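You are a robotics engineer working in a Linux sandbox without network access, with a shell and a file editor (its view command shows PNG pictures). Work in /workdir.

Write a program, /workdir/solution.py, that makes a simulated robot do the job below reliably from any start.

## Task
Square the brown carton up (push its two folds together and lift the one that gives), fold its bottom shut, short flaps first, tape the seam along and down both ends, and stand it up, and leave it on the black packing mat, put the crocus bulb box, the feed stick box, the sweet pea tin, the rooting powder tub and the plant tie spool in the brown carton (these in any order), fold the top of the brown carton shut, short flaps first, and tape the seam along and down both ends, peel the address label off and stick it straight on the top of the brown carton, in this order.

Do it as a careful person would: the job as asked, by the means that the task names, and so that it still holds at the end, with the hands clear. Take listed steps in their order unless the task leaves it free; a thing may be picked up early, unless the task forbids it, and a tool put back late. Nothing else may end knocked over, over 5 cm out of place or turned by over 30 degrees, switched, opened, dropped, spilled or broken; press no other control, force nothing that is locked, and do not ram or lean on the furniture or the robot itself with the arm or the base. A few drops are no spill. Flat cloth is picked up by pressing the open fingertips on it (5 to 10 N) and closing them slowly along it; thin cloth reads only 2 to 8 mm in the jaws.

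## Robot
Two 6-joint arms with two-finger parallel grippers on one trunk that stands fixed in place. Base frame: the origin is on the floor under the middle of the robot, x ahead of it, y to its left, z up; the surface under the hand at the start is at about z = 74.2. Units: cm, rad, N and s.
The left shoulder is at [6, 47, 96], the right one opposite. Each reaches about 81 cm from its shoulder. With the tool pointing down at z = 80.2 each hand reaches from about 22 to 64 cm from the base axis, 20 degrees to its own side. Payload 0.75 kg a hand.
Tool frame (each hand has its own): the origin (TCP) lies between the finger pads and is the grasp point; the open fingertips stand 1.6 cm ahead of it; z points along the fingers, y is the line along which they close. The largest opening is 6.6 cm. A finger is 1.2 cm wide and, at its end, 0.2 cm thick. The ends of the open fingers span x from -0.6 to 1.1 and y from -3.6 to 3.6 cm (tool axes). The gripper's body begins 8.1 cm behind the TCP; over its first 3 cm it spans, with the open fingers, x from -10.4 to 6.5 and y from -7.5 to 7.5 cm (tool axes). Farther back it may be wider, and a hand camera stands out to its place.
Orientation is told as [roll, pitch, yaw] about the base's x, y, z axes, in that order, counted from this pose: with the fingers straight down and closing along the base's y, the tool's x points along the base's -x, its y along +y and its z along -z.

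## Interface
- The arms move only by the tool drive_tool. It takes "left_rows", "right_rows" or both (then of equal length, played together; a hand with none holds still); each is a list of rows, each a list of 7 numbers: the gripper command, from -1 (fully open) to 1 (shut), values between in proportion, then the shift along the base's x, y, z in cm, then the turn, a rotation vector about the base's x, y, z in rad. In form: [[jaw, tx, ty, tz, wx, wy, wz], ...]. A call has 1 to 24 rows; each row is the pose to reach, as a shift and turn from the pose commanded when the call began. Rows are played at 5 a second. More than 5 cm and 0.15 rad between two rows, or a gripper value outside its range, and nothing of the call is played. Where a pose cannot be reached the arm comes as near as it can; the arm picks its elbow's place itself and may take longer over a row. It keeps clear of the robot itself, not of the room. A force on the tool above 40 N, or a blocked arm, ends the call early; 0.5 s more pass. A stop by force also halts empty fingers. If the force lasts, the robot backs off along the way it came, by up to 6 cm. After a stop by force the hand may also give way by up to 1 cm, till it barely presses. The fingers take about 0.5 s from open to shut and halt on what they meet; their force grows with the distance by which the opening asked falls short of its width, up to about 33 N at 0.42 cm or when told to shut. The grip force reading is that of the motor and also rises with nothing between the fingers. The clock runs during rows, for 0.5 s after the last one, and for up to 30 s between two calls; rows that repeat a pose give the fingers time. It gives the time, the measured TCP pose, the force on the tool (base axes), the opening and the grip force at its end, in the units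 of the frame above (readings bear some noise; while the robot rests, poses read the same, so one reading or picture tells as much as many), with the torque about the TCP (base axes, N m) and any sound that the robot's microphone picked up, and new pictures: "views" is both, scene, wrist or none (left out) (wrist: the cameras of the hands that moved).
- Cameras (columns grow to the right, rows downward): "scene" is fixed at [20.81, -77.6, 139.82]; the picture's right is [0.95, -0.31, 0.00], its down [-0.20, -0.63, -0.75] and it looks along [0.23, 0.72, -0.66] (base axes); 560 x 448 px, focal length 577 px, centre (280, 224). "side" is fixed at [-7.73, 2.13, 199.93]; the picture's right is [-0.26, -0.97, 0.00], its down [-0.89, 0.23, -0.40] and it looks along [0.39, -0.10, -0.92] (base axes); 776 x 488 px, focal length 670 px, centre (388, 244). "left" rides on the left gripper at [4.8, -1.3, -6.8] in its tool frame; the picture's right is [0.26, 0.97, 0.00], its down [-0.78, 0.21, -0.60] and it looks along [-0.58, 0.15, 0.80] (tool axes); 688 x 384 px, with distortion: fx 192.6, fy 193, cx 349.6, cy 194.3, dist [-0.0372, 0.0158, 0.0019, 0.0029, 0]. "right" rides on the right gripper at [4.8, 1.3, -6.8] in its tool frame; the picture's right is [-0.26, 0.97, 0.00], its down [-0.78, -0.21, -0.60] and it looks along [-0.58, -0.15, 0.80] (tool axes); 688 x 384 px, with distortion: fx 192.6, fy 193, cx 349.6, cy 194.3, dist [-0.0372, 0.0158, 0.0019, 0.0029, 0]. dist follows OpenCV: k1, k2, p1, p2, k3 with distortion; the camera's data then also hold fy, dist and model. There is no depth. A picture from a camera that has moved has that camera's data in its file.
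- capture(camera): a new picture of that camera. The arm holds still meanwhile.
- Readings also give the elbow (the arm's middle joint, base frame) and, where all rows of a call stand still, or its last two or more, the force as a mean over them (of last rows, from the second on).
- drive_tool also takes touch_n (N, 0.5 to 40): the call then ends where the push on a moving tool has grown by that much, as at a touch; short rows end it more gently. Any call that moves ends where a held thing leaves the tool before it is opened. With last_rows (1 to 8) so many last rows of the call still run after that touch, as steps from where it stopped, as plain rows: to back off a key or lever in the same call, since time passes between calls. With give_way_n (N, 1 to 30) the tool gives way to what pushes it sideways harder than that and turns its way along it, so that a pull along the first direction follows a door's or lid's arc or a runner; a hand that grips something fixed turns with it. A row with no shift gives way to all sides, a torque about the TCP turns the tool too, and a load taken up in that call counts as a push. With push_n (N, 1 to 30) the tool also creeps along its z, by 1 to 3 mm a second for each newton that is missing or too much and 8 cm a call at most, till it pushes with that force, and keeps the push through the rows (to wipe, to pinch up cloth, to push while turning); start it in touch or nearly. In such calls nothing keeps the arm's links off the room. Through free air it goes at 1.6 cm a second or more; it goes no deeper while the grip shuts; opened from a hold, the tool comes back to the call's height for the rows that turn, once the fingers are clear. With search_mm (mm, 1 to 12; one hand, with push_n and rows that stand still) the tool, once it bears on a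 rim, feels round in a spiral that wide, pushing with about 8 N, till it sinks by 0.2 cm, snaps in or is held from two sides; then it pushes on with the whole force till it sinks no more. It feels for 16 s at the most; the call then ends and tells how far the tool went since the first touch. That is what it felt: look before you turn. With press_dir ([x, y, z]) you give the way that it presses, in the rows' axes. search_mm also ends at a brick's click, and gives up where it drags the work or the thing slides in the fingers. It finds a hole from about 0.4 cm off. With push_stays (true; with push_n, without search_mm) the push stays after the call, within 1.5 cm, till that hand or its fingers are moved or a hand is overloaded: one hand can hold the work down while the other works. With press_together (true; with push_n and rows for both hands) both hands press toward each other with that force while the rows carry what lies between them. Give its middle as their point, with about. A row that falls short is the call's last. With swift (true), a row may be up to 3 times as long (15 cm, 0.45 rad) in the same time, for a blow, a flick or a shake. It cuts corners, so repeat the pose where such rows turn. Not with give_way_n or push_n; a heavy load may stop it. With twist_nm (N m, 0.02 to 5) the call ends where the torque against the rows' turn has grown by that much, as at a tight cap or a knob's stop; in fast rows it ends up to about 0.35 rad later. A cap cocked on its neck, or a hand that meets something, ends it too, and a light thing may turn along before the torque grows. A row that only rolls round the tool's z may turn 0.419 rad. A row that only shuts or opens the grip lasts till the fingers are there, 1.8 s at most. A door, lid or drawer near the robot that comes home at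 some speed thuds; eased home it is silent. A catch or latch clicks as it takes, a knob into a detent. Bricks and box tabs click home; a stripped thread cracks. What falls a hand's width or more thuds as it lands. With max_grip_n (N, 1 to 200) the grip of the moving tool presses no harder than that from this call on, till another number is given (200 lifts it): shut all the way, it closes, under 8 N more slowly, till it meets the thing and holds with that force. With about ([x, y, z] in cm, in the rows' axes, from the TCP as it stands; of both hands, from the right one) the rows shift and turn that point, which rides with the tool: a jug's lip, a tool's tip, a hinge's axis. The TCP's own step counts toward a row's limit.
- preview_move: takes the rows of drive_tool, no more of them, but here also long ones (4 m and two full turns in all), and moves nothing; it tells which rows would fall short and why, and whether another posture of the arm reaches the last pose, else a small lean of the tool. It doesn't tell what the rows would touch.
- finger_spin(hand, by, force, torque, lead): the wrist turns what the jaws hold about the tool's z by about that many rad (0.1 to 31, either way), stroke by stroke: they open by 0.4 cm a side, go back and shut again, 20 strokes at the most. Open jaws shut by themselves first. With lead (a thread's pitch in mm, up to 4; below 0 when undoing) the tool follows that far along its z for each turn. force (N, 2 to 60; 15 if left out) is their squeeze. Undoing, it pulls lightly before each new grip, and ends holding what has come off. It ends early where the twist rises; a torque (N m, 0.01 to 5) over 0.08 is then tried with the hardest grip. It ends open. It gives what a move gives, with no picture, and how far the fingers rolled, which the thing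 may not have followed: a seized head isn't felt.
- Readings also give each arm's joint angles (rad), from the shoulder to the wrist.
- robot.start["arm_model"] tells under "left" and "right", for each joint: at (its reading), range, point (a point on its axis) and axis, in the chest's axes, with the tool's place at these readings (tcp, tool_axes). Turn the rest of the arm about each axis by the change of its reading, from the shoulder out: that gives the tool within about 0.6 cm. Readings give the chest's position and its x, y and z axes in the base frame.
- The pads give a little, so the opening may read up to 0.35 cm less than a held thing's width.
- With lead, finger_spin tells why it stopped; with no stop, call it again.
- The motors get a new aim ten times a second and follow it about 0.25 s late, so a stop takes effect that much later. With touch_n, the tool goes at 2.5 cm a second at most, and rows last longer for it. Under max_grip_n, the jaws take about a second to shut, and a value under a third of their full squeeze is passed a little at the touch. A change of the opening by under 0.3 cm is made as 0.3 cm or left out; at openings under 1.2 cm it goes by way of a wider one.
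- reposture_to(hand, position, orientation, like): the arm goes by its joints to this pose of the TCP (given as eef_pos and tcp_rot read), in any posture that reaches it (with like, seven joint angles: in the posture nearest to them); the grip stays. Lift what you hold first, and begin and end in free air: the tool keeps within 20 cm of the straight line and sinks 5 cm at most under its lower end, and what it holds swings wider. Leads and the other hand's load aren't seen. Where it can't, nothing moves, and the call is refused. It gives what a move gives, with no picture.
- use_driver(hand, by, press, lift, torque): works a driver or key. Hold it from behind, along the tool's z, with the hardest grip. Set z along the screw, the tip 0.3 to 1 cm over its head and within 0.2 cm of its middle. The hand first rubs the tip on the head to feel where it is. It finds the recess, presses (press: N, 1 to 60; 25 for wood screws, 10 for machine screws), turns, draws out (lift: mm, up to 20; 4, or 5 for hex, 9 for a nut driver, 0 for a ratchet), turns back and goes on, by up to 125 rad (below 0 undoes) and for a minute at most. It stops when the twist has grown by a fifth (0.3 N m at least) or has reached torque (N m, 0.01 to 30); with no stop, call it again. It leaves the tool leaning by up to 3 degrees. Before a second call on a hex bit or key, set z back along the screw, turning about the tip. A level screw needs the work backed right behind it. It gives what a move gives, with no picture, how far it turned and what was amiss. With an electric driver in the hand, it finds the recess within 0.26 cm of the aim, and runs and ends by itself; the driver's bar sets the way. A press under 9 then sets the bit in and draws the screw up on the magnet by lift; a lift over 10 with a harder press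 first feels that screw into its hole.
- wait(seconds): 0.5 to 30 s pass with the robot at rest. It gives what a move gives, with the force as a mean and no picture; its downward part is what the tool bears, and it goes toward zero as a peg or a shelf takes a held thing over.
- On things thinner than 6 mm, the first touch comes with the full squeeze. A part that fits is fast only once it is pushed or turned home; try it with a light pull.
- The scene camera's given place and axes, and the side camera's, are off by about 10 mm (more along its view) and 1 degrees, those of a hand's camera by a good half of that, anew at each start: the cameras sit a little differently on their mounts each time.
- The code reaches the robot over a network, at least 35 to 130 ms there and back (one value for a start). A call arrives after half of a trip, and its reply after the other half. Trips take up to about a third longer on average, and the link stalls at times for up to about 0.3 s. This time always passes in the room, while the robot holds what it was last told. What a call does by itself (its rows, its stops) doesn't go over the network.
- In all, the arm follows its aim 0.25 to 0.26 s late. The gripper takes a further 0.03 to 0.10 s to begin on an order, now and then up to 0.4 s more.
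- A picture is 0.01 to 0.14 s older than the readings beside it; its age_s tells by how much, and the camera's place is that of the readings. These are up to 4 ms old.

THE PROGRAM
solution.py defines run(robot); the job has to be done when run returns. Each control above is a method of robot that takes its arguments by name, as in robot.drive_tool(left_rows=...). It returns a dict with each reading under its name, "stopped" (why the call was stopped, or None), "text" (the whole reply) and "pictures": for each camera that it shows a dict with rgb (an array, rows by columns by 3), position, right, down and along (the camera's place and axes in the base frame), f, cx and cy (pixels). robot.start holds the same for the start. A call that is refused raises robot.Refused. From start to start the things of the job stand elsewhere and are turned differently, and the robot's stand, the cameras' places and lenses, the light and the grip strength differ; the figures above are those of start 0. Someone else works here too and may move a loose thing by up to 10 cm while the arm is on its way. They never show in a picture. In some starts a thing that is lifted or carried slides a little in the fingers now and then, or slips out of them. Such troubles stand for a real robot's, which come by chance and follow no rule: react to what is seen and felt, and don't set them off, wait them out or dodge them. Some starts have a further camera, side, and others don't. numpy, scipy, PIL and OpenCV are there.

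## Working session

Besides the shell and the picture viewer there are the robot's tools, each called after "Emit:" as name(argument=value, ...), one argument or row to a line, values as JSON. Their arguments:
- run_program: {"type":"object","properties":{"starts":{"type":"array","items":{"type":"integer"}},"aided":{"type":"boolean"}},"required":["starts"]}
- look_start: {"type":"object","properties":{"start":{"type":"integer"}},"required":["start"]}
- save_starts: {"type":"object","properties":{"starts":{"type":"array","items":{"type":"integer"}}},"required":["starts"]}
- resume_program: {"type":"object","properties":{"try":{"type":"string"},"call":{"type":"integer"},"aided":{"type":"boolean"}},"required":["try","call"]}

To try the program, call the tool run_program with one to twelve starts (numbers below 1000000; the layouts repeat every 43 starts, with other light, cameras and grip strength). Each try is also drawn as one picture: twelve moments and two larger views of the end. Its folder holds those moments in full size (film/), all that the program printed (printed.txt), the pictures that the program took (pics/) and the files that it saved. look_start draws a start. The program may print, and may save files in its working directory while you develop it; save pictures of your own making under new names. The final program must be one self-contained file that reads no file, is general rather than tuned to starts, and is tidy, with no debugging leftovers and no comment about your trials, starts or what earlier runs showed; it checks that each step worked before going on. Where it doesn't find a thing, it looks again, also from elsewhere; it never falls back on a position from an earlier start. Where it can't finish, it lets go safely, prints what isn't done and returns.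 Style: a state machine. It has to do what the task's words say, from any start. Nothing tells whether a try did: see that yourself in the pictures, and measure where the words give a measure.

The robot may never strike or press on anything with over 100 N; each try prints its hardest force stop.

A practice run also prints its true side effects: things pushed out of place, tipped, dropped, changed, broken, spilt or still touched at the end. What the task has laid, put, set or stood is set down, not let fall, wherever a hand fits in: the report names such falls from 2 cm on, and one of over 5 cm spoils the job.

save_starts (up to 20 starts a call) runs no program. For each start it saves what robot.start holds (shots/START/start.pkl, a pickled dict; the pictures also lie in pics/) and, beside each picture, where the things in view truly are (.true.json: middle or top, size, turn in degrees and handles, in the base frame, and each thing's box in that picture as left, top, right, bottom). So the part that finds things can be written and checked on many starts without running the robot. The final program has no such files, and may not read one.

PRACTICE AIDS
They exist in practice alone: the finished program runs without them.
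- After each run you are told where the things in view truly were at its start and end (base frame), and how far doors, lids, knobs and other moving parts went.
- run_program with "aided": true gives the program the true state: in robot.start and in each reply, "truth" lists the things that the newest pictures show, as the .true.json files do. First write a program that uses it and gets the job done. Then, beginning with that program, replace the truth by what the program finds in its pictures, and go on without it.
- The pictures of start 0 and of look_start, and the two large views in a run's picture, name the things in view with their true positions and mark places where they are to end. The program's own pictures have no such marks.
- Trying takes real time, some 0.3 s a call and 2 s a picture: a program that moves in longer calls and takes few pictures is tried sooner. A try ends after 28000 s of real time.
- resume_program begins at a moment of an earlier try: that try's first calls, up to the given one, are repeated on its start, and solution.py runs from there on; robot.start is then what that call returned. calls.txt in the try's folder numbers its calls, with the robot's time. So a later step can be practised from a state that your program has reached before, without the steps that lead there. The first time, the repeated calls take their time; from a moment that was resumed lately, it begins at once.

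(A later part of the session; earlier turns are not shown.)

```bash
cd /workdir; sed -n 1,60p src/70_job.py; sed -n 355,395p src/70_job.py; sed -n 696,890p src/70_job.py
```

```text
# ---------------------------------------------------------------------------- the job

SURVEY = [(34, 16, 100, 0, 0, 0), (25, 11, 106, -15, -20, 55), (24, 15, 94, -35, 15, 55), (33, 38, 98, -35, 25, 50),
          (30, 30, 104, 0, -15, 0), (32, 35, 108, 20, -25, -60), (34, 17, 93, 35, 20, -55), (28, 42, 102, 0, 0, -25)]
PITCHES = (0, -10, -20, 10, -30, 20, -40, -50)         # of a hand that takes a thing; below 0 toward its camera
ROLLS = (0, 10, -10, 18, -18)           # of that hand; a low box yields to it
TRIES = 8
FOLD_HOLDS = (19, 0.9), (23, 1.1), (19, 0.7)           # on the flat carton: the left hand's lean, the right one's height
HOVER, NEAR, FLOOR_Z = 5.0, 18.0, 75.0
SPLAYED = -40.0                         # how the long top flaps rest while the carton is packed
SLOTS = {'feed stick box': (3.4, 0.2, 16), 'crocus bulb box': (-3.0, 0.55, -12), 'sweet pea tin': (3.7, 2.75, 10),
         'rooting powder tub': (-2.8, 4.2, -5), 'plant tie spool': (3.2, 4.8, 5)}     # across, above the floor, hand's roll
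CLOSING_YAW = -45.0                     # of the seam, for which both hands reach all flaps
ROLLER_END, GUN_MIDDLE = ROLLER + 2.1 * Z, vec(8.6, -0.6, -0.8)         # of the gun as it is taken, in tool axes
SKEW = 2.4                              # by which the squared carton stays off square
BALANCED = 22.5                         # the tilt at which the gun stands on its roller by itself
LABEL_BALLS = np.array([[0, -1, 5, 4], [0, -3, 8, 4]])
GUN_BALLS = np.array([[*ROLLER, 3.2], [15, 1, 0, 3.5], [-4.9, 0, 0, 2.5], [-9, 0, 0, 2]]
                     + [[*vec(8.1, -2.3, 0) + 3.2 * azimuth(angle), 3.3] for angle in range(0, 360, 60)]) - [0, 0, 1.5, 0]


def gun_tool(yaw, tilt):
    """Tool axes that stand the gun on its roller over a seam at that yaw, the handle tilted to lead the way."""
    return frame(azimuth(yaw + 90), azimuth(yaw) * sin(tilt) - Z * cos(tilt))


def label_tool(yaw, dip=22.0):
    """Tool axes with the fingers one above the other, pointing along that yaw and a little down."""
    return leaning(-azimuth(yaw), 90 - dip, azimuth(yaw + 90))


def astride(thing, place, turn, pitch, roll=0.0):
    """A goal for the fingers on both sides of a thing that stands at place (x, y, yaw, z)."""
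    x, y, yaw, z = place
    tool = about(Z, yaw + turn) @ about(X, roll) @ about(Y, pitch) @ DOWN
    return Goal(vec(x, y, z + max(0.8, thing.size[2] - 2, 0.3 + FULL_WIDTH / 2 * abs(sin(roll)))), tool)


def survey_goal(arm, x, y, z, roll, pitch, yaw):
    """A pose of the left hand, or its mirror image for the right one."""
    s = -SIGN[arm.side]
    return Goal(vec(x, s * (y + 3) - 3, z), about(Z, s * yaw) @ about(X, s * roll) @ about(Y, pitch) @ DOWN, point=ZERO)


def furniture(mat):
    """What stands fixed round a mat that has its middle there."""
    return dict(table=Solid((60, 0, TABLE_Z - 10), (200, 300, 20.2)), stand=STAND, pole=Solid((-8, 0, 120), (10, 10, 90)),
                planter=Solids(Solid(mat + vec(18.5, 48, 25 + up + 25), (width, width, 50), round=True)
                               for up, width in ((0, 19), (5, 21.5), (10, 24))),
                leaflet=Solid(mat + vec(36.5, 19, 10.5), (10, 43, 31), about(Y, 30)))


class Job:
    """The state machine. Each state is a method that returns the name of the next one."""

    def __init__(self, link):
        self.robot = Robot(link)
        self.eyes = Eyes(self.robot)
        self.left, self.right = self.robot.arms
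        self.mat, self.gun, self.label, self.carton = packing_mat(), TapeGun(), address_label(), flat_carton()
        robot.wait(5)
        robot.set_opening(right, 5.5)
        robot.shift(right, 12 * Z)

    def seal(self):
        """Fold the long flaps down, hold them, and tape the seam."""
        carton = self.carton
        if self.attempt or carton.flaps[2] == 90:
            carton.flaps[2:] = 20
            self.straighten()
            carton.flaps[2:] = np.clip(carton.flaps_seen[2:] - 15, SPLAYED, 20)
        self.fold_long_flaps()
        carton.flaps[2] = 70
        self.locate(carton, [self.right])
        check(self.attempt or carton.flaps_seen[2] > 62, 'a long flap seems to have sprung up')
        carton.flaps[2] = 90
        self.note(carton)
        self.take_gun()
        self.tape_seam()
        return 'put_gun_away'

    def put_gun_away(self):
        if self.in_hand:
            self.draw_back(self.left)
            if not self.put_gun_back():
                self.take_gun()
                self.put_gun_back()
            self.bend_right_wrist(1)
        return 'check_tape'

    def check_tape(self):
        """See that the tape goes well down both end walls."""
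        carton = self.carton
        views = self.locate(carton)
        print('#reach', [np.round(list(carton.tape_reach(views, end)), 1) for end in (1, -1)])
        if self.spare_strips and any(max(carton.tape_reach(views, end), default=5) < 2.8 for end in (1, -1)):
            self.spare_strips -= 1
            return 'seal'
        return 'turn_over' if carton.rim == UPTURNED_RIM else 'slide_over'

    def fold_long_flaps(self):
        return 'pack' if self.goods else 'fold_short_flaps'

    # ------------------------------------------------------------------------ taping

    def rolling_up(self):
        """Stops for the roller's lower end while the gun, which is too heavy to lift flat, rolls upright on it."""
        lying, upright = frame(-Z, self.gun.axes[:, 0]), gun_tool(CLOSING_YAW, BALANCED) @ about(X, 5)
        shares = np.linspace(self.handle_roll() / 87, 1, 16)
        tools = [between((ZERO, lying), (ZERO, upright), share)[1] for share in shares]
        aside = np.clip(35 + self.gun.pose[1] - self.carton.pose[1], 0, 6) * np.clip(4 * (shares - shares[0]), 0, 1)
        pressed = 0.7 * np.clip(np.arange(15, -1, -1) / 4, 0, 1)
        return [(at_height(self.gun.pose, TABLE_Z + 0.1 + 1.2 * norm(tool[:2, 2]) - down) - way * Y, tool)
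                for tool, way, down in zip(tools, aside, pressed)]

    def handle_roll(self):
        """By how much the hand must roll at the gun's handle for the forearm to stay within its range."""
        def spare(roll):
            return min(0.05, margin(self.right.true.inverse(*self.at_handle(roll=roll), bend=-1)))
        return max((10.5, 12, 14, 16, 18), key=spare)

    def at_handle(self, up=0.0, ahead=0.0, roll=None):
        axes, roll = self.gun.axes, (roll or self.handle_roll()) + 0.3 * up
        return at_height(self.gun.pose, 76.1 + up) + axes @ vec(ahead - 18.6, 3.36, 0), axes @ about(X, roll) @ frame(-Z, X)

    def bend_right_wrist(self, bend):
        """Swing the wrist over to its other bend, at a place with free air all round."""
        tools = {1: DOWN, -1: about(X, 20) @ frame(-Z, X)}
        for place in (vec(36, -48, 95), vec(34, -54, 98), vec(38, -52, 101)):
            if self.right.bend != bend:
                self.robot.travel({self.right: Goal(place, tools[-bend], self.right.opening, ZERO)})
                with suppress(Failed):
                    self.robot.reposture(self.right, place, tools[bend], bend)
        check(self.right.bend == bend, 'the right wrist does not swing over')

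    def hover_over_gun(self):
        for up in (17, 21, 15, 19):
            before = self.gun.pose
            self.robot.travel({self.right: Goal(*self.at_handle(up, 4), FULL_WIDTH, ZERO)})
            views = self.eyes.look('right')
            seen = self.gun.track(views) or self.see(self.gun, views + self.eyes.look('scene'))
            self.note(self.gun)
            if seen and norm((self.gun.pose - before) * [1, 1, 0.2]) < 3:
                return
        raise Failed('the tape gun is not to be seen')

    def regrip(self):
        """Loosen the fingers on the gun, which stands balanced on its roller, and wriggle them deeper onto its handle."""
        robot, right = self.robot, self.right
        robot.set_opening(right, 2.8)
        right.point, right.load = vec(ROLLER[0], 0, -0.8), (0.001, ZERO)
        tool = gun_tool(CLOSING_YAW, BALANCED)
        robot.move(right, *[(right.wanted + tool @ vec(along, 0, deeper), tool) for along, deeper in
                            ((-0.6, 0.4), (0.6, 1), (-0.6, 1.4), (0.6, 1.3), (0, 1.2))], step=0.7, touching=True)
        robot.set_opening(right, 0, rows=2)
        right.point = ROLLER_END

    def take_gun(self):
        robot, right = self.robot, self.right
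        self.bend_right_wrist(-1)
        self.hover_over_gun()
        robot.move(right, self.at_handle(6), opening=4.3)
        robot.move(right, self.at_handle(), step=1.2)
        robot.settle(right)
        robot.set_opening(right, 0, rows=2)
        dbg('gun')
        self.in_hand = right, self.gun, None
        self.gun_home = self.gun.pose if self.gun_home is None else self.gun_home
        check(1.6 < right.width < 3.3, 'the tape gun is not in the hand')
        del robot.room[self.gun.name]
        right.point, right.load = ROLLER_END, (0.003, ZERO)
        robot.move(right, *self.rolling_up(), touching=True)
        self.regrip()
        right.load, right.carried = (0.005, GUN_MIDDLE), GUN_BALLS
        robot.shift(right, 4.7 * Z)
        dbg('up')
        check(1.5 < right.width < 2.4, 'the tape gun has slid in the hand')
        self.seat_gun(0, -2, 0)

    def seat_gun(self, along, ahead, swivel):
        """Allow for how the gun sits in the fingers."""
        self.seat = about(Y, swivel)
        self.right.point = vec(along, 0, ahead) + self.seat @ ROLLER

    def put_gun_back(self):
        """Roll the gun down onto its side. True if it then lies where it was found."""
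        robot, right, gun = self.robot, self.right, self.gun
        gun.pose = self.gun_home
        stops, home = self.rolling_up()[::-1], gun.centre
        robot.travel({right: Goal(stops[0][0] + 6.7 * Z, stops[0][1], 0, ROLLER_END)})
        robot.move(right, (stops[0][0] + 1.2 * Z,), step=1.5)
        right.load = (0.003, ZERO)
        robot.move(right, *stops, touching=True)
        right.empty_hand()
        right.point = ZERO
        robot.move(right, self.at_handle(), step=1, touching=True)
        robot.set_opening(right, 4.3, rows=2)
        self.in_hand = None
        self.note(gun)
        robot.move(right, self.at_handle(7))
        self.hover_over_gun()
        return norm(gun.centre - home) < 3.8 and abs(wrap(gun.pose[2] - self.gun_home[2])) < 22

    def on_seam(self, s, up, tilt, down=0.0):
        """A stop for the roller's axle, at a place along the seam and above the carton's rim."""
        skew = (SKEW if self.carton.rim == UPTURNED_RIM else -SKEW) * (abs(s) > 12.3)
        return self.carton.at(s, 0, up), gun_tool(self.carton.pose[2] - skew, tilt) @ self.seat.T, -down * Z

    def roll(self, *stops):
        """Lead the roller through the stops. Gives how often tape was heard to come off the roll."""
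        before = self.robot.sounds.count('rip')
        self.robot.move(self.right, *stops, step=1, touching=True)
        gun_dbg(self.carton)
        return self.robot.sounds.count('rip') - before

    def feel_end(self, end, up, tilt):
        """Creep up to an end wall till the roller is held back. Gives where along the seam it first touched."""
        robot, right, lags = self.robot, self.right, []
        start = 14.7 - end / 2
        robot.move(right, *[self.on_seam(end * s, up, tilt) for s in (start + 0.8, start)], step=0.5, touching=True)
        for s in np.arange(start - 0.3, 10, -0.3):
            robot.move(right, self.on_seam(end * s, up, tilt), touching=True)
            lags.append(end * (right.at - right.wanted) @ self.carton.e)
            if lags[-1] > np.median(lags) + 0.45:
                print('#lags', s, np.round(np.array(lags) * 10).astype(int))
                return s + lags[-1] - np.median(lags)
        raise Failed('the roller finds no end wall')

    def tape_end(self, end, first, last):
        """Roll along an end wall from one (height, tilt) to another, gently, for the push twists the gun in the fingers."""
        carton = self.carton
        carton.pose[:2] += end * (self.feel_end(end, *first) - 12.4) * carton.e[:2]

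        def on_wall(force, share=0.0):
            return (*self.on_seam(end * 12.4, *(first + (last - first) * share))[:2], -end * force * carton.e)

        def stroke(force):
            return self.roll(*[on_wall(force + 0.6 * share, share) for share in np.linspace(0, 1, 6)])

        force = 3.0
        if end > 0:
            self.roll(self.on_seam(13.1, *first), on_wall(0))
            for force in np.arange(2.8, 7, 0.6):
                self.roll(on_wall(force), on_wall(force))
                if 'rip' in self.robot.sounds:
                    break
            check('rip' in self.robot.sounds, 'the tape does not catch')
        check(any(stroke(force + more) for more in (1.5, 2.3, 3.1)), 'the tape does not stick to an end wall')
        self.roll(on_wall(0, 1))

    def tape_seam(self):
        """Lay the tape up one end wall, along the seam and down the other wall, and tear it off over the blade."""
        robot, left, right, carton = self.robot, self.left, self.right, self.carton

        def roll(*stops):
            return self.roll(*[self.on_seam(*stop) for stop in stops])

        def goal(*stop):
            return Goal(*self.on_seam(*stop)[:2], 0, right.point)

        def steepest(s, up, tilts):
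            return max(tilts, key=lambda tilt: min(0.4, robot.clearance(right, goal(s, up, tilt), ['carton'])))

        hold, side = carton.at(1, 4, 0.55), azimuth(carton.pose[2] + 122)
        robot.travel({right: goal(16, 4, -10)})
        along, ahead, swivel = self.gun.seat(self.eyes.look('left'), right)
        check(abs(swivel) < 4.5, 'the tape gun sits askew in the hand')
        self.seat_gun(along, ahead, swivel)
        first = steepest(15, -4.2, range(-50, -5, 5))
        robot.travel({right: goal(15, -4, first)})
        robot.settle(right)
        robot.sounds = ''
        self.tape_end(1, vec(-3.1, first), vec(0.8, first))
        roll((14.1, 0.8, first), (14.1, 3.5, -15), (11, 3.5, -10))
        _, ahead, swivel = self.gun.seat(self.eyes.look('left'), right)
        self.seat_gun(along, ahead, swivel)
        roll((9.5, 3.3, -10), (9.4, 2.3, -10), (9.4, 1.8, -10, 8), (9.4, 1.8, -10, 8))
        rips = roll((3, 1.8, -5, 8))
        check(norm(right.at - right.wanted) < 1.5, 'the roller does not get round the corner')
        robot.move(left, (None, None, ZERO), (left.wanted + 3 * Z - carton.e,))
        robot.travel({left: Goal(hold + 7 * side + 2.5 * Z, leaning(side, 58, -Z), 0)})
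        rips += roll((-3.5, 1.8, 10, 8), (-9, 1.7, 25, 8))
        robot.move(left, (hold + 1.5 * Z,))
        robot.move(left, (hold, None, -16 * Z), touching=True)
        corner, last = (steepest(-14, up, range(70, 57, -2)) for up in (-0.9, -4.6))
        dbg('tilt %d %d %d' % (first, corner, last))
        rips += roll((-12.3, 1.4, 30, 6), (-13.6, 1, 36, 5), (-14.4, 0.2, 50), (-14.8, -0.5, corner))
        check(rips > 3, 'the tape does not stick along the seam')
        self.seat_gun(along, ahead + 0.25, swivel + 2)   # the pull of the tape turns the gun in the fingers
        self.tape_end(-1, vec(-0.6, corner), vec(-4.3, last))
        roll((-19, -4.5, 45), (-22, 5, 23))
        check(robot.sounds.count('snap') == 1, 'the tape is not cut in one piece')

    # ------------------------------------------------------------------------ the label

    def slide_over(self):
```

```bash
cd /workdir; cat src/20_arms.py; sed -n 965,1021p src/70_job.py
```

```text
# ---------------------------------------------------------------------------- arm control

STIFFNESS = vec(86, 265, 227, 70, 75, 15)                   # of the joints, N m / rad
FRICTION = {'left': vec(.0051, .0098, .0083, .0025, .0022, .006),       # by which they trail, rad
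            'right': vec(.0062, .0062, .0098, .0025, .0022, .003)}
SAG = {'left': vec(.007, .002, .009, .001), 'right': vec(.0005, -.0005, .006, .0027)}
SOFTNESS = vec(1, 1, 1, 3.3, 3, 3)
ROW_SHIFT, ROW_TURN = 4.9, 0.147

Goal = namedtuple('Goal', 'place tool opening point', defaults=(FULL_WIDTH, TIP))


class Arm:
    """One arm: where it truly is, where it should be, and the command that brings it there.

    The arm is built a little differently from what the robot is told, sags, and trails by friction.
    All poses here are true ones; only `aim`, the pose last commanded, is in the robot's own terms.
    """

    def __init__(self, side, reply):
        self.side = side
        self.told, self.true = Linkage(side), Linkage(side)
        self.bias = np.zeros(6)         # what is left of the trailing, learned in free air
        self.drift = np.zeros(6)        # the way each joint last went, -1 to 1
        self.point = TIP                # of the tool: places and forces are told for it
        self.empty_hand()
        self.read(reply)
        self.opening = self.width
        self.restart()

    def empty_hand(self):
        self.load, self.carried = (0.0, ZERO), np.zeros((0, 4))

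    def read(self, reply):
        def reading(name):
            return np.array(reply[self.side + '_' + name], float)
        tool = Rotation.from_euler('xyz', reading('tcp_rot')).as_matrix() @ DOWN
        coarse = np.delete(reading('joint angles'), 2)
        fine = self.told.inverse(reading('eef_pos'), tool, coarse)
        self.q = fine if fine is not None and norm(fine - coarse) < 0.05 else coarse
        self.p, self.tool = self.true.forward(self.q)
        self.width = float(reading('gripper_width'))

    def restart(self, aim=None):
        """Go on from where the arm stands, under a command that may be only roughly known."""
        self.aim, self.unsure = aim or self.told.forward(self.q), aim is None
        self.goal, self.goal_q, self.force = (self.p, self.tool), self.q.copy(), ZERO
        self.drift = np.zeros(6)

    def correct(self, change):
        """Take in a change of the joints' offsets and of the shoulder's place and axes."""
        true = self.true
        true.offset, true.shoulder = true.offset + change[:6], true.shoulder + change[6:9]
        true.axes = rotation(change[9:]) @ true.axes
        (self.p, self.tool), self.goal = true.forward(self.q), true.forward(self.goal_q)

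    def learn(self):
        """Put down to the model whatever the arm, resting in free air, is off its goal."""
        error = self.q - self.goal_q
        if self.unsure:
            self.aim = self.told.forward(self.told.inverse(*self.aim, self.q) + error)
        else:
            self.bias = self.bias + error
        self.goal_q, self.unsure = self.q.copy(), False

    @property
    def bend(self):
        return np.sign(self.goal_q[4])

    @property
    def at(self):
        return self.p + self.tool @ self.point

    @property
    def wanted(self):
        return self.goal[0] + self.goal[1] @ self.point

    def posture(self, p, tool, bend=None):
        q = self.true.posture(p, tool, bend or self.bend, spare=0.012)
        if q is None:
            raise Unreachable('the %s arm cannot reach %s' % (self.side, p.round()))
        return q

    def sag(self, q):
        p, tool, axes, places = self.true.chain(q)
        masses = np.array([places[2], places[3], places[3] + 10 * tool[:, 2],
                           places[3] + 10 * tool[:, 0], p + tool @ self.load[1]])
        levers = (np.cross(masses[:, None] - places, -Z) * axes).sum(2) / 30
        levers[0, 2:] = levers[1, 3:] = 0
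        return SOFTNESS * (np.r_[SAG[self.side], self.load[0]] @ levers)

    def line(self, *stops, step=3.0, opening=None):
        """Rows (opening, TCP, axes, force) that lead the tool's point straight through the stops.

        A stop is (place, axes, force); what is None or left out stays as it was.
        """
        opening = self.opening if opening is None else opening
        old, point, rows = (self.wanted, self.goal[1], self.force), self.point, []
        for stop in stops:
            new = [was if now is None else now for was, now in zip(old, (*stop, None, None))]
            turn = norm(rotvec_of(new[1] @ old[1].T))
            count = int(max((norm(new[0] - old[0]) + turn * norm(point)) / step, turn / 0.1,
                            norm(new[2] - old[2]) / 4) - 1e-6) + 1
            for share in np.arange(1, count + 1) / count:
                place, tool = between(old, new, share)
                rows.append((opening, place - tool @ point, tool, old[2] + (new[2] - old[2]) * share))
            old = new
        return rows

    def commands(self, rows):
        """For each row the pose to command, and the arm's state after it."""
        q, drift, bias, result = self.goal_q, self.drift, self.bias, []
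        for opening, p, tool, force in rows:
            last, q = q, self.true.inverse(p, tool, q)
            if margin(q) < 0:
                raise Unreachable('the %s arm cannot reach %s' % (self.side, p.round()))
            drift = np.clip(drift + (q - last) / 0.0015, -1, 1)
            bias = bias * np.exp(-norm(q - last) / 1.2)
            press = self.true.jacobian(q, self.point)[:3].T @ force / 100 / STIFFNESS
            aim = self.told.forward(q - bias - self.sag(q) + FRICTION[self.side] * drift + press)
            result.append(dict(aim=aim, opening=opening, goal=(p, tool), goal_q=q, drift=drift, bias=bias,
                               force=force))
        return result


class Robot:
    """The two arms, moved in true coordinates."""

    def __init__(self, link):
        self.link = link
        self.left, self.right = self.arms = [Arm(side, link.start) for side in SIGN]
        self.room = {}                  # obstacles by name
        self.rows_per_call = 24
        self.sounds = ''

    def other(self, arm):
        return self.left if arm is self.right else self.right

    def call(self, control, **arguments):
        try:
            reply = getattr(self.link, control)(**arguments)
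        except self.link.Refused as refusal:
            reply = self.link.wait(seconds=0.5)
            for arm in self.arms:
                arm.read(reply)
                arm.restart()
            raise Failed('a call was refused (%s)' % refusal)
        if 'left_eef_pos' in reply:
            for arm in self.arms:
                arm.read(reply)
        self.sounds += str(reply.get('heard') or '')
        return reply

    def play(self, paths, free=()):
        """Play rows on one or both arms. `free` names those that end in free air."""
        length = max(map(len, paths.values()))
        plans = [arm.commands(rows + rows[-1:] * (length - len(rows))) for arm, rows in paths.items()]
        steps, last = [], [arm.aim for arm in paths]
        for states in zip(*plans):
            count = 1 + int(max(max(norm(state['aim'][0] - was[0]) / ROW_SHIFT,
                                    norm(rotvec_of(state['aim'][1] @ was[1].T)) / ROW_TURN)
                                for state, was in zip(states, last)))
            steps += [[dict(state, aim=between(was, state['aim'], k / count)) for state, was in zip(states, last)]
                      for k in range(1, count + 1)]
            last = [state['aim'] for state in states]
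        for first in range(0, len(steps), self.rows_per_call):
            batch = dict(zip(paths, zip(*steps[first:first + self.rows_per_call])))
            reply = self.call('drive_tool', **{arm.side + '_rows': [
                [self.jaw(state['opening']), *(state['aim'][0] - arm.aim[0]).tolist(),
                 *rotvec_of(state['aim'][1] @ arm.aim[1].T).tolist()] for state in states]
                for arm, states in batch.items()})
            for arm, states in batch.items():
                vars(arm).update(states[-1])
            if reply['stopped'] or any('out of reach' in key for key in reply):
                for arm in paths:
                    arm.restart()
                raise Failed('an arm was stopped (%s)' % (reply['stopped'] or 'out of reach'))
        for arm in free:
            arm.learn()

    @staticmethod
    def jaw(opening):
        return float(np.clip(1 - 2 * opening / FULL_WIDTH, -1, 1))

    def move(self, arm, *stops, touching=False, **options):
        """Lead one hand through the stops; see Arm.line."""
        self.play({arm: arm.line(*stops, **options)}, free=() if touching else [arm])

    def move_both(self, stops, touching=False, **options):
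        """Lead both hands through their stops, which the function `stops` gives for an arm."""
        self.play({arm: arm.line(*stops(arm), **options) for arm in self.arms}, free=() if touching else self.arms)

    def shift(self, arm, way, **options):
        self.move(arm, (arm.wanted + way, None, ZERO), **options)

    def settle(self, *arms, within=0.12, times=2):
        """Correct what the arms, in free air, are still off their goals."""
        for _ in range(times):
            off = [arm for arm in arms if norm(arm.at - arm.wanted) > within]
            if off:
                self.play({arm: [(arm.opening, *arm.goal, arm.force)] for arm in off}, free=off)

    def feel(self, arms, way, reach):
        """Lead the hands on in small steps till each, having begun to move, is held back."""
        going = set()
        for _ in range(int(reach / 0.2)):
            before = {arm: arm.at for arm in arms}
            self.play({arm: arm.line((arm.wanted + 0.2 * way,)) for arm in arms})
            progress = {arm: (arm.at - before[arm]) @ way for arm in arms}
            arms = [arm for arm in arms
                    if progress[arm] > 0.07 or (arm.wanted - arm.at) @ way < (0.2 if arm in going else 0.6)]
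            going.update(arm for arm in arms if progress[arm] > 0.12)
            if not arms:
                return
        raise Failed('a hand feels nothing where it should')

    def rise(self, arm, height):
        """Raise a hand by so much in ever smaller steps, so that no joint has to turn back, and let it rest there."""
        level = arm.at[2] + height
        for _ in range(8):
            if level - arm.at[2] > 0.06:
                self.move(arm, (arm.wanted + 0.7 * (level - arm.at[2]) * Z,), touching=True)
        arm.learn()
        arm.goal = arm.p, arm.tool

    def set_opening(self, arm, opening, rows=1):
        arm.opening = opening
        if self.call('drive_tool', **{arm.side + '_rows': [[self.jaw(opening), 0, 0, 0, 0, 0, 0]] * rows})['stopped']:
            arm.restart()

    def wait(self, seconds):
        self.call('wait', seconds=seconds)

    def reposture(self, arm, p, tool, bend):
        """Swing the arm by its joints to a pose, with the wrist bent the given way."""
        q = arm.posture(p, tool, bend)
        aim = arm.told.forward(q - arm.sag(q))
        self.call('reposture_to', hand=arm.side, position=aim[0].tolist(), like=np.insert(q, 2, 0).tolist(),
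                  orientation=Rotation.from_matrix(aim[1] @ DOWN).as_euler('xyz').tolist())
        arm.restart(aim)
        arm.bias = arm.q - q

    def planner(self, arm, opening, other_q=None, skip=()):
        other = self.other(arm)
        other_q = other.goal_q if other_q is None else other_q
        return Planner(arm.true, np.vstack([hand_balls(opening), arm.carried]),
                       [solid for name, solid in self.room.items() if name not in skip],
                       arm_balls(other.true, other_q, np.vstack([hand_balls(other.width), other.carried])))

    def clearance(self, arm, goal, skip=(), spare=0.05):
        """How far the arm would be from all obstacles at a goal; far below zero if that is out of reach."""
        q = arm.true.posture(goal.place - goal.tool @ goal.point, goal.tool, arm.bend, spare)
        return -99.0 if q is None else self.planner(arm, goal.opening, skip=skip).clearance([q])[0, :-1].min()

    def travel(self, goals, speed=1.0):
        """Bring hands to {arm: Goal} round all obstacles, together where that is safe."""
        paths, balls = {}, []
        ends = {arm: arm.posture(place - tool @ point, tool) for arm, (place, tool, _, point) in goals.items()}
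        for arm in sorted(goals, key=lambda arm: -min(5, self.planner(arm, FULL_WIDTH).clearance([ends[arm]])[0, -1])):
            opening, arm.point = goals[arm][2:]
            planner = self.planner(arm, max(arm.width, opening), ends[self.other(arm)] if paths else None)
            way = timed(arm.true, planner.route(arm.goal_q, ends[arm]), speed)
            paths[arm] = [(opening, *arm.true.forward(q), ZERO) for q in way]
            balls.append([arm_balls(arm.true, q, planner.hand) for q in way])
        together = False
        if len(balls) == 2:
            gaps = [ball_gap(*(b[min(k, len(b) - 1)] for b in balls)) for k in range(max(map(len, balls)))]
            together = min(gaps) > min(6, gaps[0] - 0.2, gaps[-1] - 0.2)
        for part in [paths] if together else [{arm: rows} for arm, rows in paths.items()]:
            self.play(part, free=part)


        check(abs(wrap(label.pose[2] - carton.pose[2], 180)) < 8, 'the label is not straight')
        return 'done'

    # ------------------------------------------------------------------------ troubles

    def draw_back(self, arm):
        """Bring a hand out of touch, the way it came and up."""
        with suppress(Failed):
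            self.robot.move(arm, (None, None, ZERO), touching=True)
        if arm.width > 0.2 and not (self.in_hand and self.in_hand[0] is arm):
            self.robot.set_opening(arm, max(arm.width, 4))
        for length, way in product((12, 7, 3), (2 * Z - arm.tool[:, 2], Z, -arm.tool[:, 2])):
            end = Goal(arm.wanted + unit(way) * np.clip(97 - arm.wanted[2], 0.1, length), arm.goal[1], arm.width, arm.point)
            if self.robot.clearance(arm, end, set(self.robot.room) - {'planter'}) > 1:
                with suppress(Failed):
                    return self.robot.move(arm, end[:2], step=1.5)

    def free_hands(self):
        """Draw the hands back, and put what one of them holds back where it was."""
        for arm in self.right, self.left:
            self.draw_back(arm)
        if self.in_hand:
            arm, thing, taken = self.in_hand
            if thing is self.gun and arm.width > 1:
                self.put_gun_back()
            elif arm.width > 1:
                self.set_down(*taken, width=arm.width)
            self.in_hand = None
            arm.empty_hand()
            self.note(thing)
        if not self.label_is_off:
            self.bend_right_wrist(1)
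            self.park(self.left, self.right)
            for arm in self.robot.arms:
                self.robot.reposture(arm, arm.p + Z, arm.tool, 1)

    def step(self, state):
        """Run a state and give the next one. After a trouble, free the hands and try again."""
        for self.attempt in range(TRIES):
            try:
                return getattr(self, state)()
            except Failed as trouble:
                print('%s: %s' % (state, trouble))
            for _ in range(2):
                with suppress(Failed):
                    self.free_hands()
                    break
        raise Failed('it did not work in %d tries' % TRIES)


def run(robot):
    job, state = Job(robot), 'survey'
    try:
        while state != 'done':
            state = job.step(state)
    except (Failed, robot.Refused) as trouble:
        print('Not done: %s and all after it (%s).' % (state.replace('_', ' '), trouble))
```

```bash
cd /workdir; cat runs/205_start41/log.txt | cut -c1-220 | sed -n 1,80p; ls runs/205_start41 runs/205_start41/pics | head -80
```

```text
== #0 t0 r0 survey
== #28 t25 r107 x_guns
#32 see tape gun [ 56.  -48.7  -0. ] q1.7 moved 0.3 None
#38 before h[-4.4  0.  -1. ] lean  -1.0 dy-1.92 w2.07 hz98.00 cz90.20 tilt89 off[-0.2 -0.5  0.2] F[ 2. -1.  4.]
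#40 open   h[-4.4 -0.4 -1.3] lean  -0.2 dy-1.82 w2.78 hz98.10 cz90.20 tilt90 off[-0.2 -0.3  0.1] F[ 1. -0.  2.]
#42 wrig   h[-4.4 -0.3 -1.6] lean  -3.6 dy-1.81 w2.79 hz98.10 cz90.20 tilt88 off[-0.2 -0.3  0.5] F[ 5. -1. -0.]
#45 UP     h[-4.3  0.  -1.7] lean  -2.3 dy-1.80 w1.85 hz101.80 cz93.80 tilt87 off[0.5 0.5 0. ] F[-0.  0. -9.]
#54 see tape gun [ 56.1 -48.2   1.5] q1.7 moved 0.5 None
#56 see tape gun [ 56.2 -48.2   1.6] q1.7 moved 0.1 None
#62 before h[ 1.6 -0.1 -4.1] lean  22.5 dy-0.99 w2.79 hz94.60 cz88.00 tilt53 off[-1.9 -3.2  2.1] F[ 0.  1. 17.]
#64 open   h[ 0.6  0.1 -1.5] lean  13.0 dy0.78 w3.45 hz92.90 cz84.20 tilt93 off[ 0.1 -0.1 -0.3] F[ 2. -0. -0.]
#66 wrig   h[ 0.6  0.1 -1.5] lean  18.2 dy0.81 w3.42 hz92.40 cz83.80 tilt92 off[ 0.6  0.6 -0.4] F[ 4. -2. -7.]
  #68 STOP stopped in row 2 (right hand): the held thing left the tool; the commanded pose is now the measured one
fail an arm was stopped (stopped in row 2 (right hand): the held thing left the tool; the commanded pose is now the measured one)
  #69 STOP stopped in row 1 (right hand): the held thing left the tool; the commanded pose is now the measured one
Traceback Failed an arm was stopped (stopped in row 1 (right hand): the held thing left the tool; the commanded pose is now the measured one) [('x_guns', 2266), ('put_gun_back', 2003), ('travel', 439), ('play', 346)]
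end #69 t118 real 157
runs/205_start41:
calls.txt
film
film.png
fit032_tape.png
fit054_tape.png
fit056_tape.png
log.txt
pics
printed.txt
solution.py
states.pkl
times.pkl

runs/205_start41/pics:
000_left.json
000_left.png
000_right.json
000_right.png
000_scene.json
000_scene.png
000_side.json
000_side.png
004_left.json
004_left.png
005_right.json
005_right.png
008_left.json
008_left.png
009_right.json
009_right.png
011_left.json
011_left.png
012_right.json
012_right.png
015_left.json
015_left.png
016_right.json
016_right.png
018_left.json
018_left.png
019_right.json
019_right.png
022_left.json
022_left.png
023_right.json
023_right.png
025_left.json
025_left.png
026_right.json
026_right.png
029_left.json
029_left.png
030_right.json
030_right.png
031_scene.json
031_scene.png
032_side.json
032_side.png
038_right.json
038_right.png
045_right.json
045_right.png
047_right.json
047_right.png
050_right.json
050_right.png
053_right.json
053_right.png
064_right.json
064_right.png
066_right.json
066_right.png
074_right.json
074_right.png
076_right.json
076_right.png
079_right.json
079_right.png
```

View /workdir/runs/205_start41/film.png

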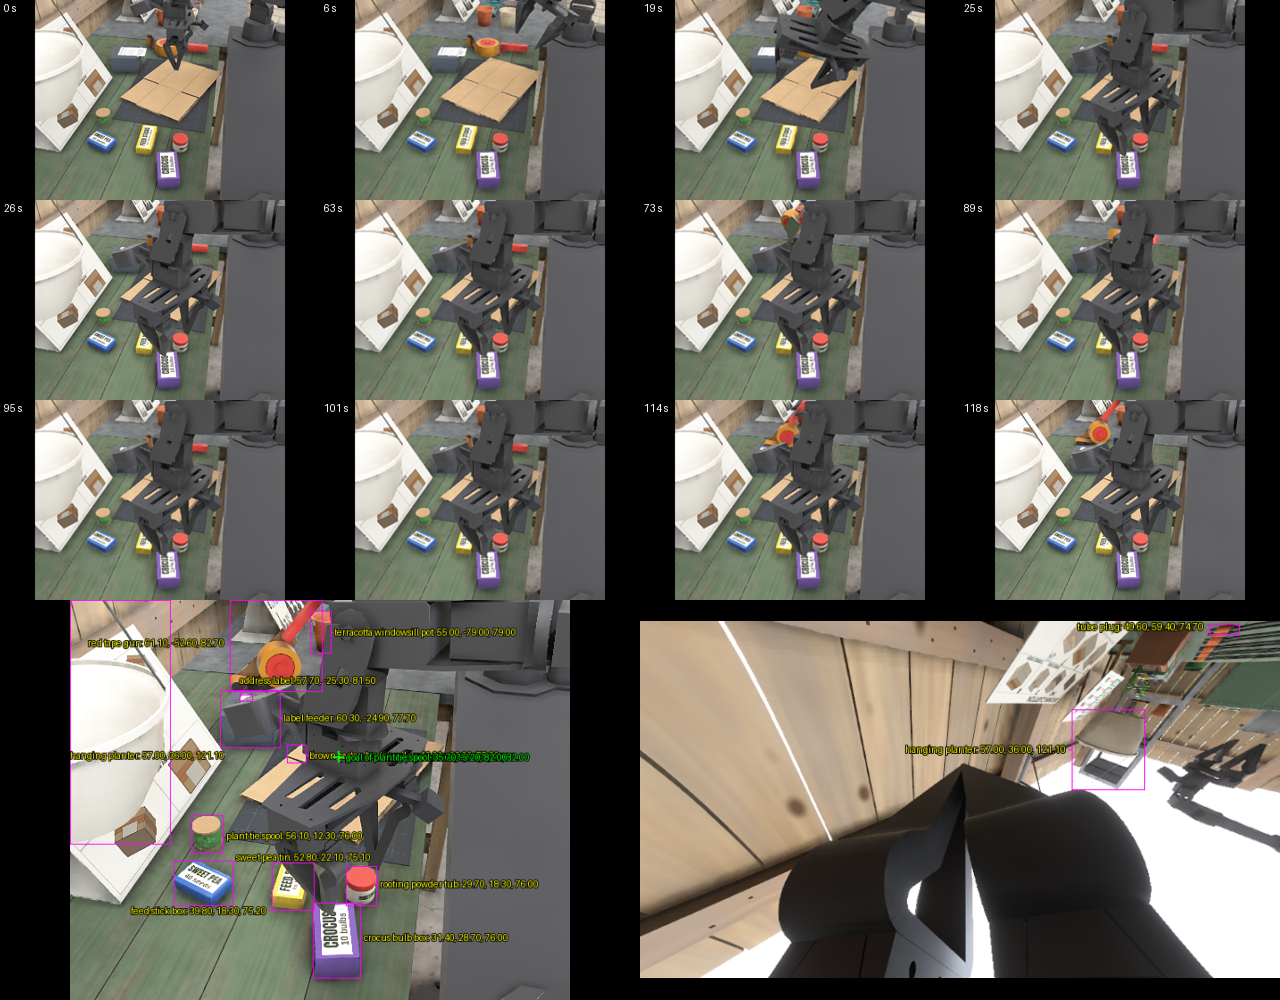

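```bash
cd /workdir; sed -n 50,90p runs/205_start41/calls.txt | cut -c1-200; echo; cat runs/203_start41/printed.txt; echo; cat runs/203_start137/printed.txt; echo; cat runs/203_start139/printed.txt; for d in runs/203_start*; do echo $d; cat $d/printed.txt; done | head -60
```

```text
50 92.3 s drive_tool
51 93.4 s drive_tool
52 94.6 s drive_tool
53 96.2 s drive_tool
54 96.2 s capture
55 97.8 s drive_tool
56 97.9 s capture
57 99.6 s drive_tool
58 101.2 s drive_tool
59 102.3 s drive_tool
60 107.7 s drive_tool
61 109.9 s drive_tool
62 110.0 s capture
63 111.2 s drive_tool
64 111.3 s capture
65 114.1 s drive_tool
66 114.2 s capture
67 115.1 s drive_tool
68 117.2 s drive_tool
69 118.2 s drive_tool

pack: the sweet pea tin has moved
pack: the sweet pea tin has moved
seal: the tape gun has slid in the hand

put_gun_away: an arm was stopped (stopped in row 5 (right hand): the held thing left the tool; the commanded pose is now the measured one)
seal: the right arm cannot reach [ 69. -47.  97.]
seal: the right arm cannot reach [ 69. -47.  93.]
seal: the right arm cannot reach [ 69. -47.  93.]
seal: the right arm cannot reach [ 69. -47.  93.]
seal: the right arm cannot reach [ 69. -47.  93.]
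seal: the right arm cannot reach [ 69. -47.  93.]
seal: the right arm cannot reach [ 69. -47.  93.]
seal: the right arm cannot reach [ 69. -47.  93.]
Not done: seal and all after it (it did not work in 8 tries).

seal: the tape does not stick to an end wall
seal: the tape does not stick to an end wall
seal: the tape does not stick to an end wall
seal: the tape does not stick to an end wall
seal: the tape does not stick to an end wall
seal: the tape does not stick to an end wall
pack: an arm was stopped (stopped in row 3 (left hand): the held thing left the tool; the commanded pose is now the measured one)
seal: the tape does not catch
seal: the tape does not stick to an end wall
seal: the tape is not cut in one piece
seal: the tape is not cut in one piece
seal: the tape does not stick to an end wall
seal: the tape gun has slid in the hand
seal: the tape gun sits askew in the hand
seal: the tape is not cut in one piece
Not done: seal and all after it (it did not work in 8 tries).
runs/203_start132
make_room: the plant tie spool is not where it was
runs/203_start133
seal: the tape does not catch
pack: a finger has landed on the sweet pea tin
pack: the sweet pea tin has moved
runs/203_start134
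runs/203_start135
pack: the feed stick box has moved
pack: the feed stick box has moved
runs/203_start136
seal: the tape gun sits askew in the hand
pack: the crocus bulb box has moved
runs/203_start137
put_gun_away: an arm was stopped (stopped in row 5 (right hand): the held thing left the tool; the commanded pose is now the measured one)
seal: the right arm cannot reach [ 69. -47.  97.]
seal: the right arm cannot reach [ 69. -47.  93.]
seal: the right arm cannot reach [ 69. -47.  93.]
seal: the right arm cannot reach [ 69. -47.  93.]
seal: the right arm cannot reach [ 69. -47.  93.]
seal: the right arm cannot reach [ 69. -47.  93.]
seal: the right arm cannot reach [ 69. -47.  93.]
seal: the right arm cannot reach [ 69. -47.  93.]
Not done: seal and all after it (it did not work in 8 tries).
runs/203_start138
pack: an arm was stopped (stopped in row 8 (right hand): the held thing left the tool; the commanded pose is now the measured one)
pack: the sweet pea tin has moved
seal: a long flap seems to have sprung up
runs/203_start139
seal: the tape does not stick to an end wall
seal: the tape does not stick to an end wall
seal: the tape does not stick to an end wall
seal: the tape does not stick to an end wall
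seal: the tape does not stick to an end wall
seal: the tape does not stick to an end wall
pack: an arm was stopped (stopped in row 3 (left hand): the held thing left the tool; the commanded pose is now the measured one)
seal: the tape does not catch
seal: the tape does not stick to an end wall
seal: the tape is not cut in one piece
seal: the tape is not cut in one piece
seal: the tape does not stick to an end wall
seal: the tape gun has slid in the hand
seal: the tape gun sits askew in the hand
seal: the tape is not cut in one piece
Not done: seal and all after it (it did not work in 8 tries).
runs/203_start40
seal: a long flap seems to have sprung up
runs/203_start41
pack: the sweet pea tin has moved
pack: the sweet pea tin has moved
seal: the tape gun has slid in the hand
runs/203_start42
```

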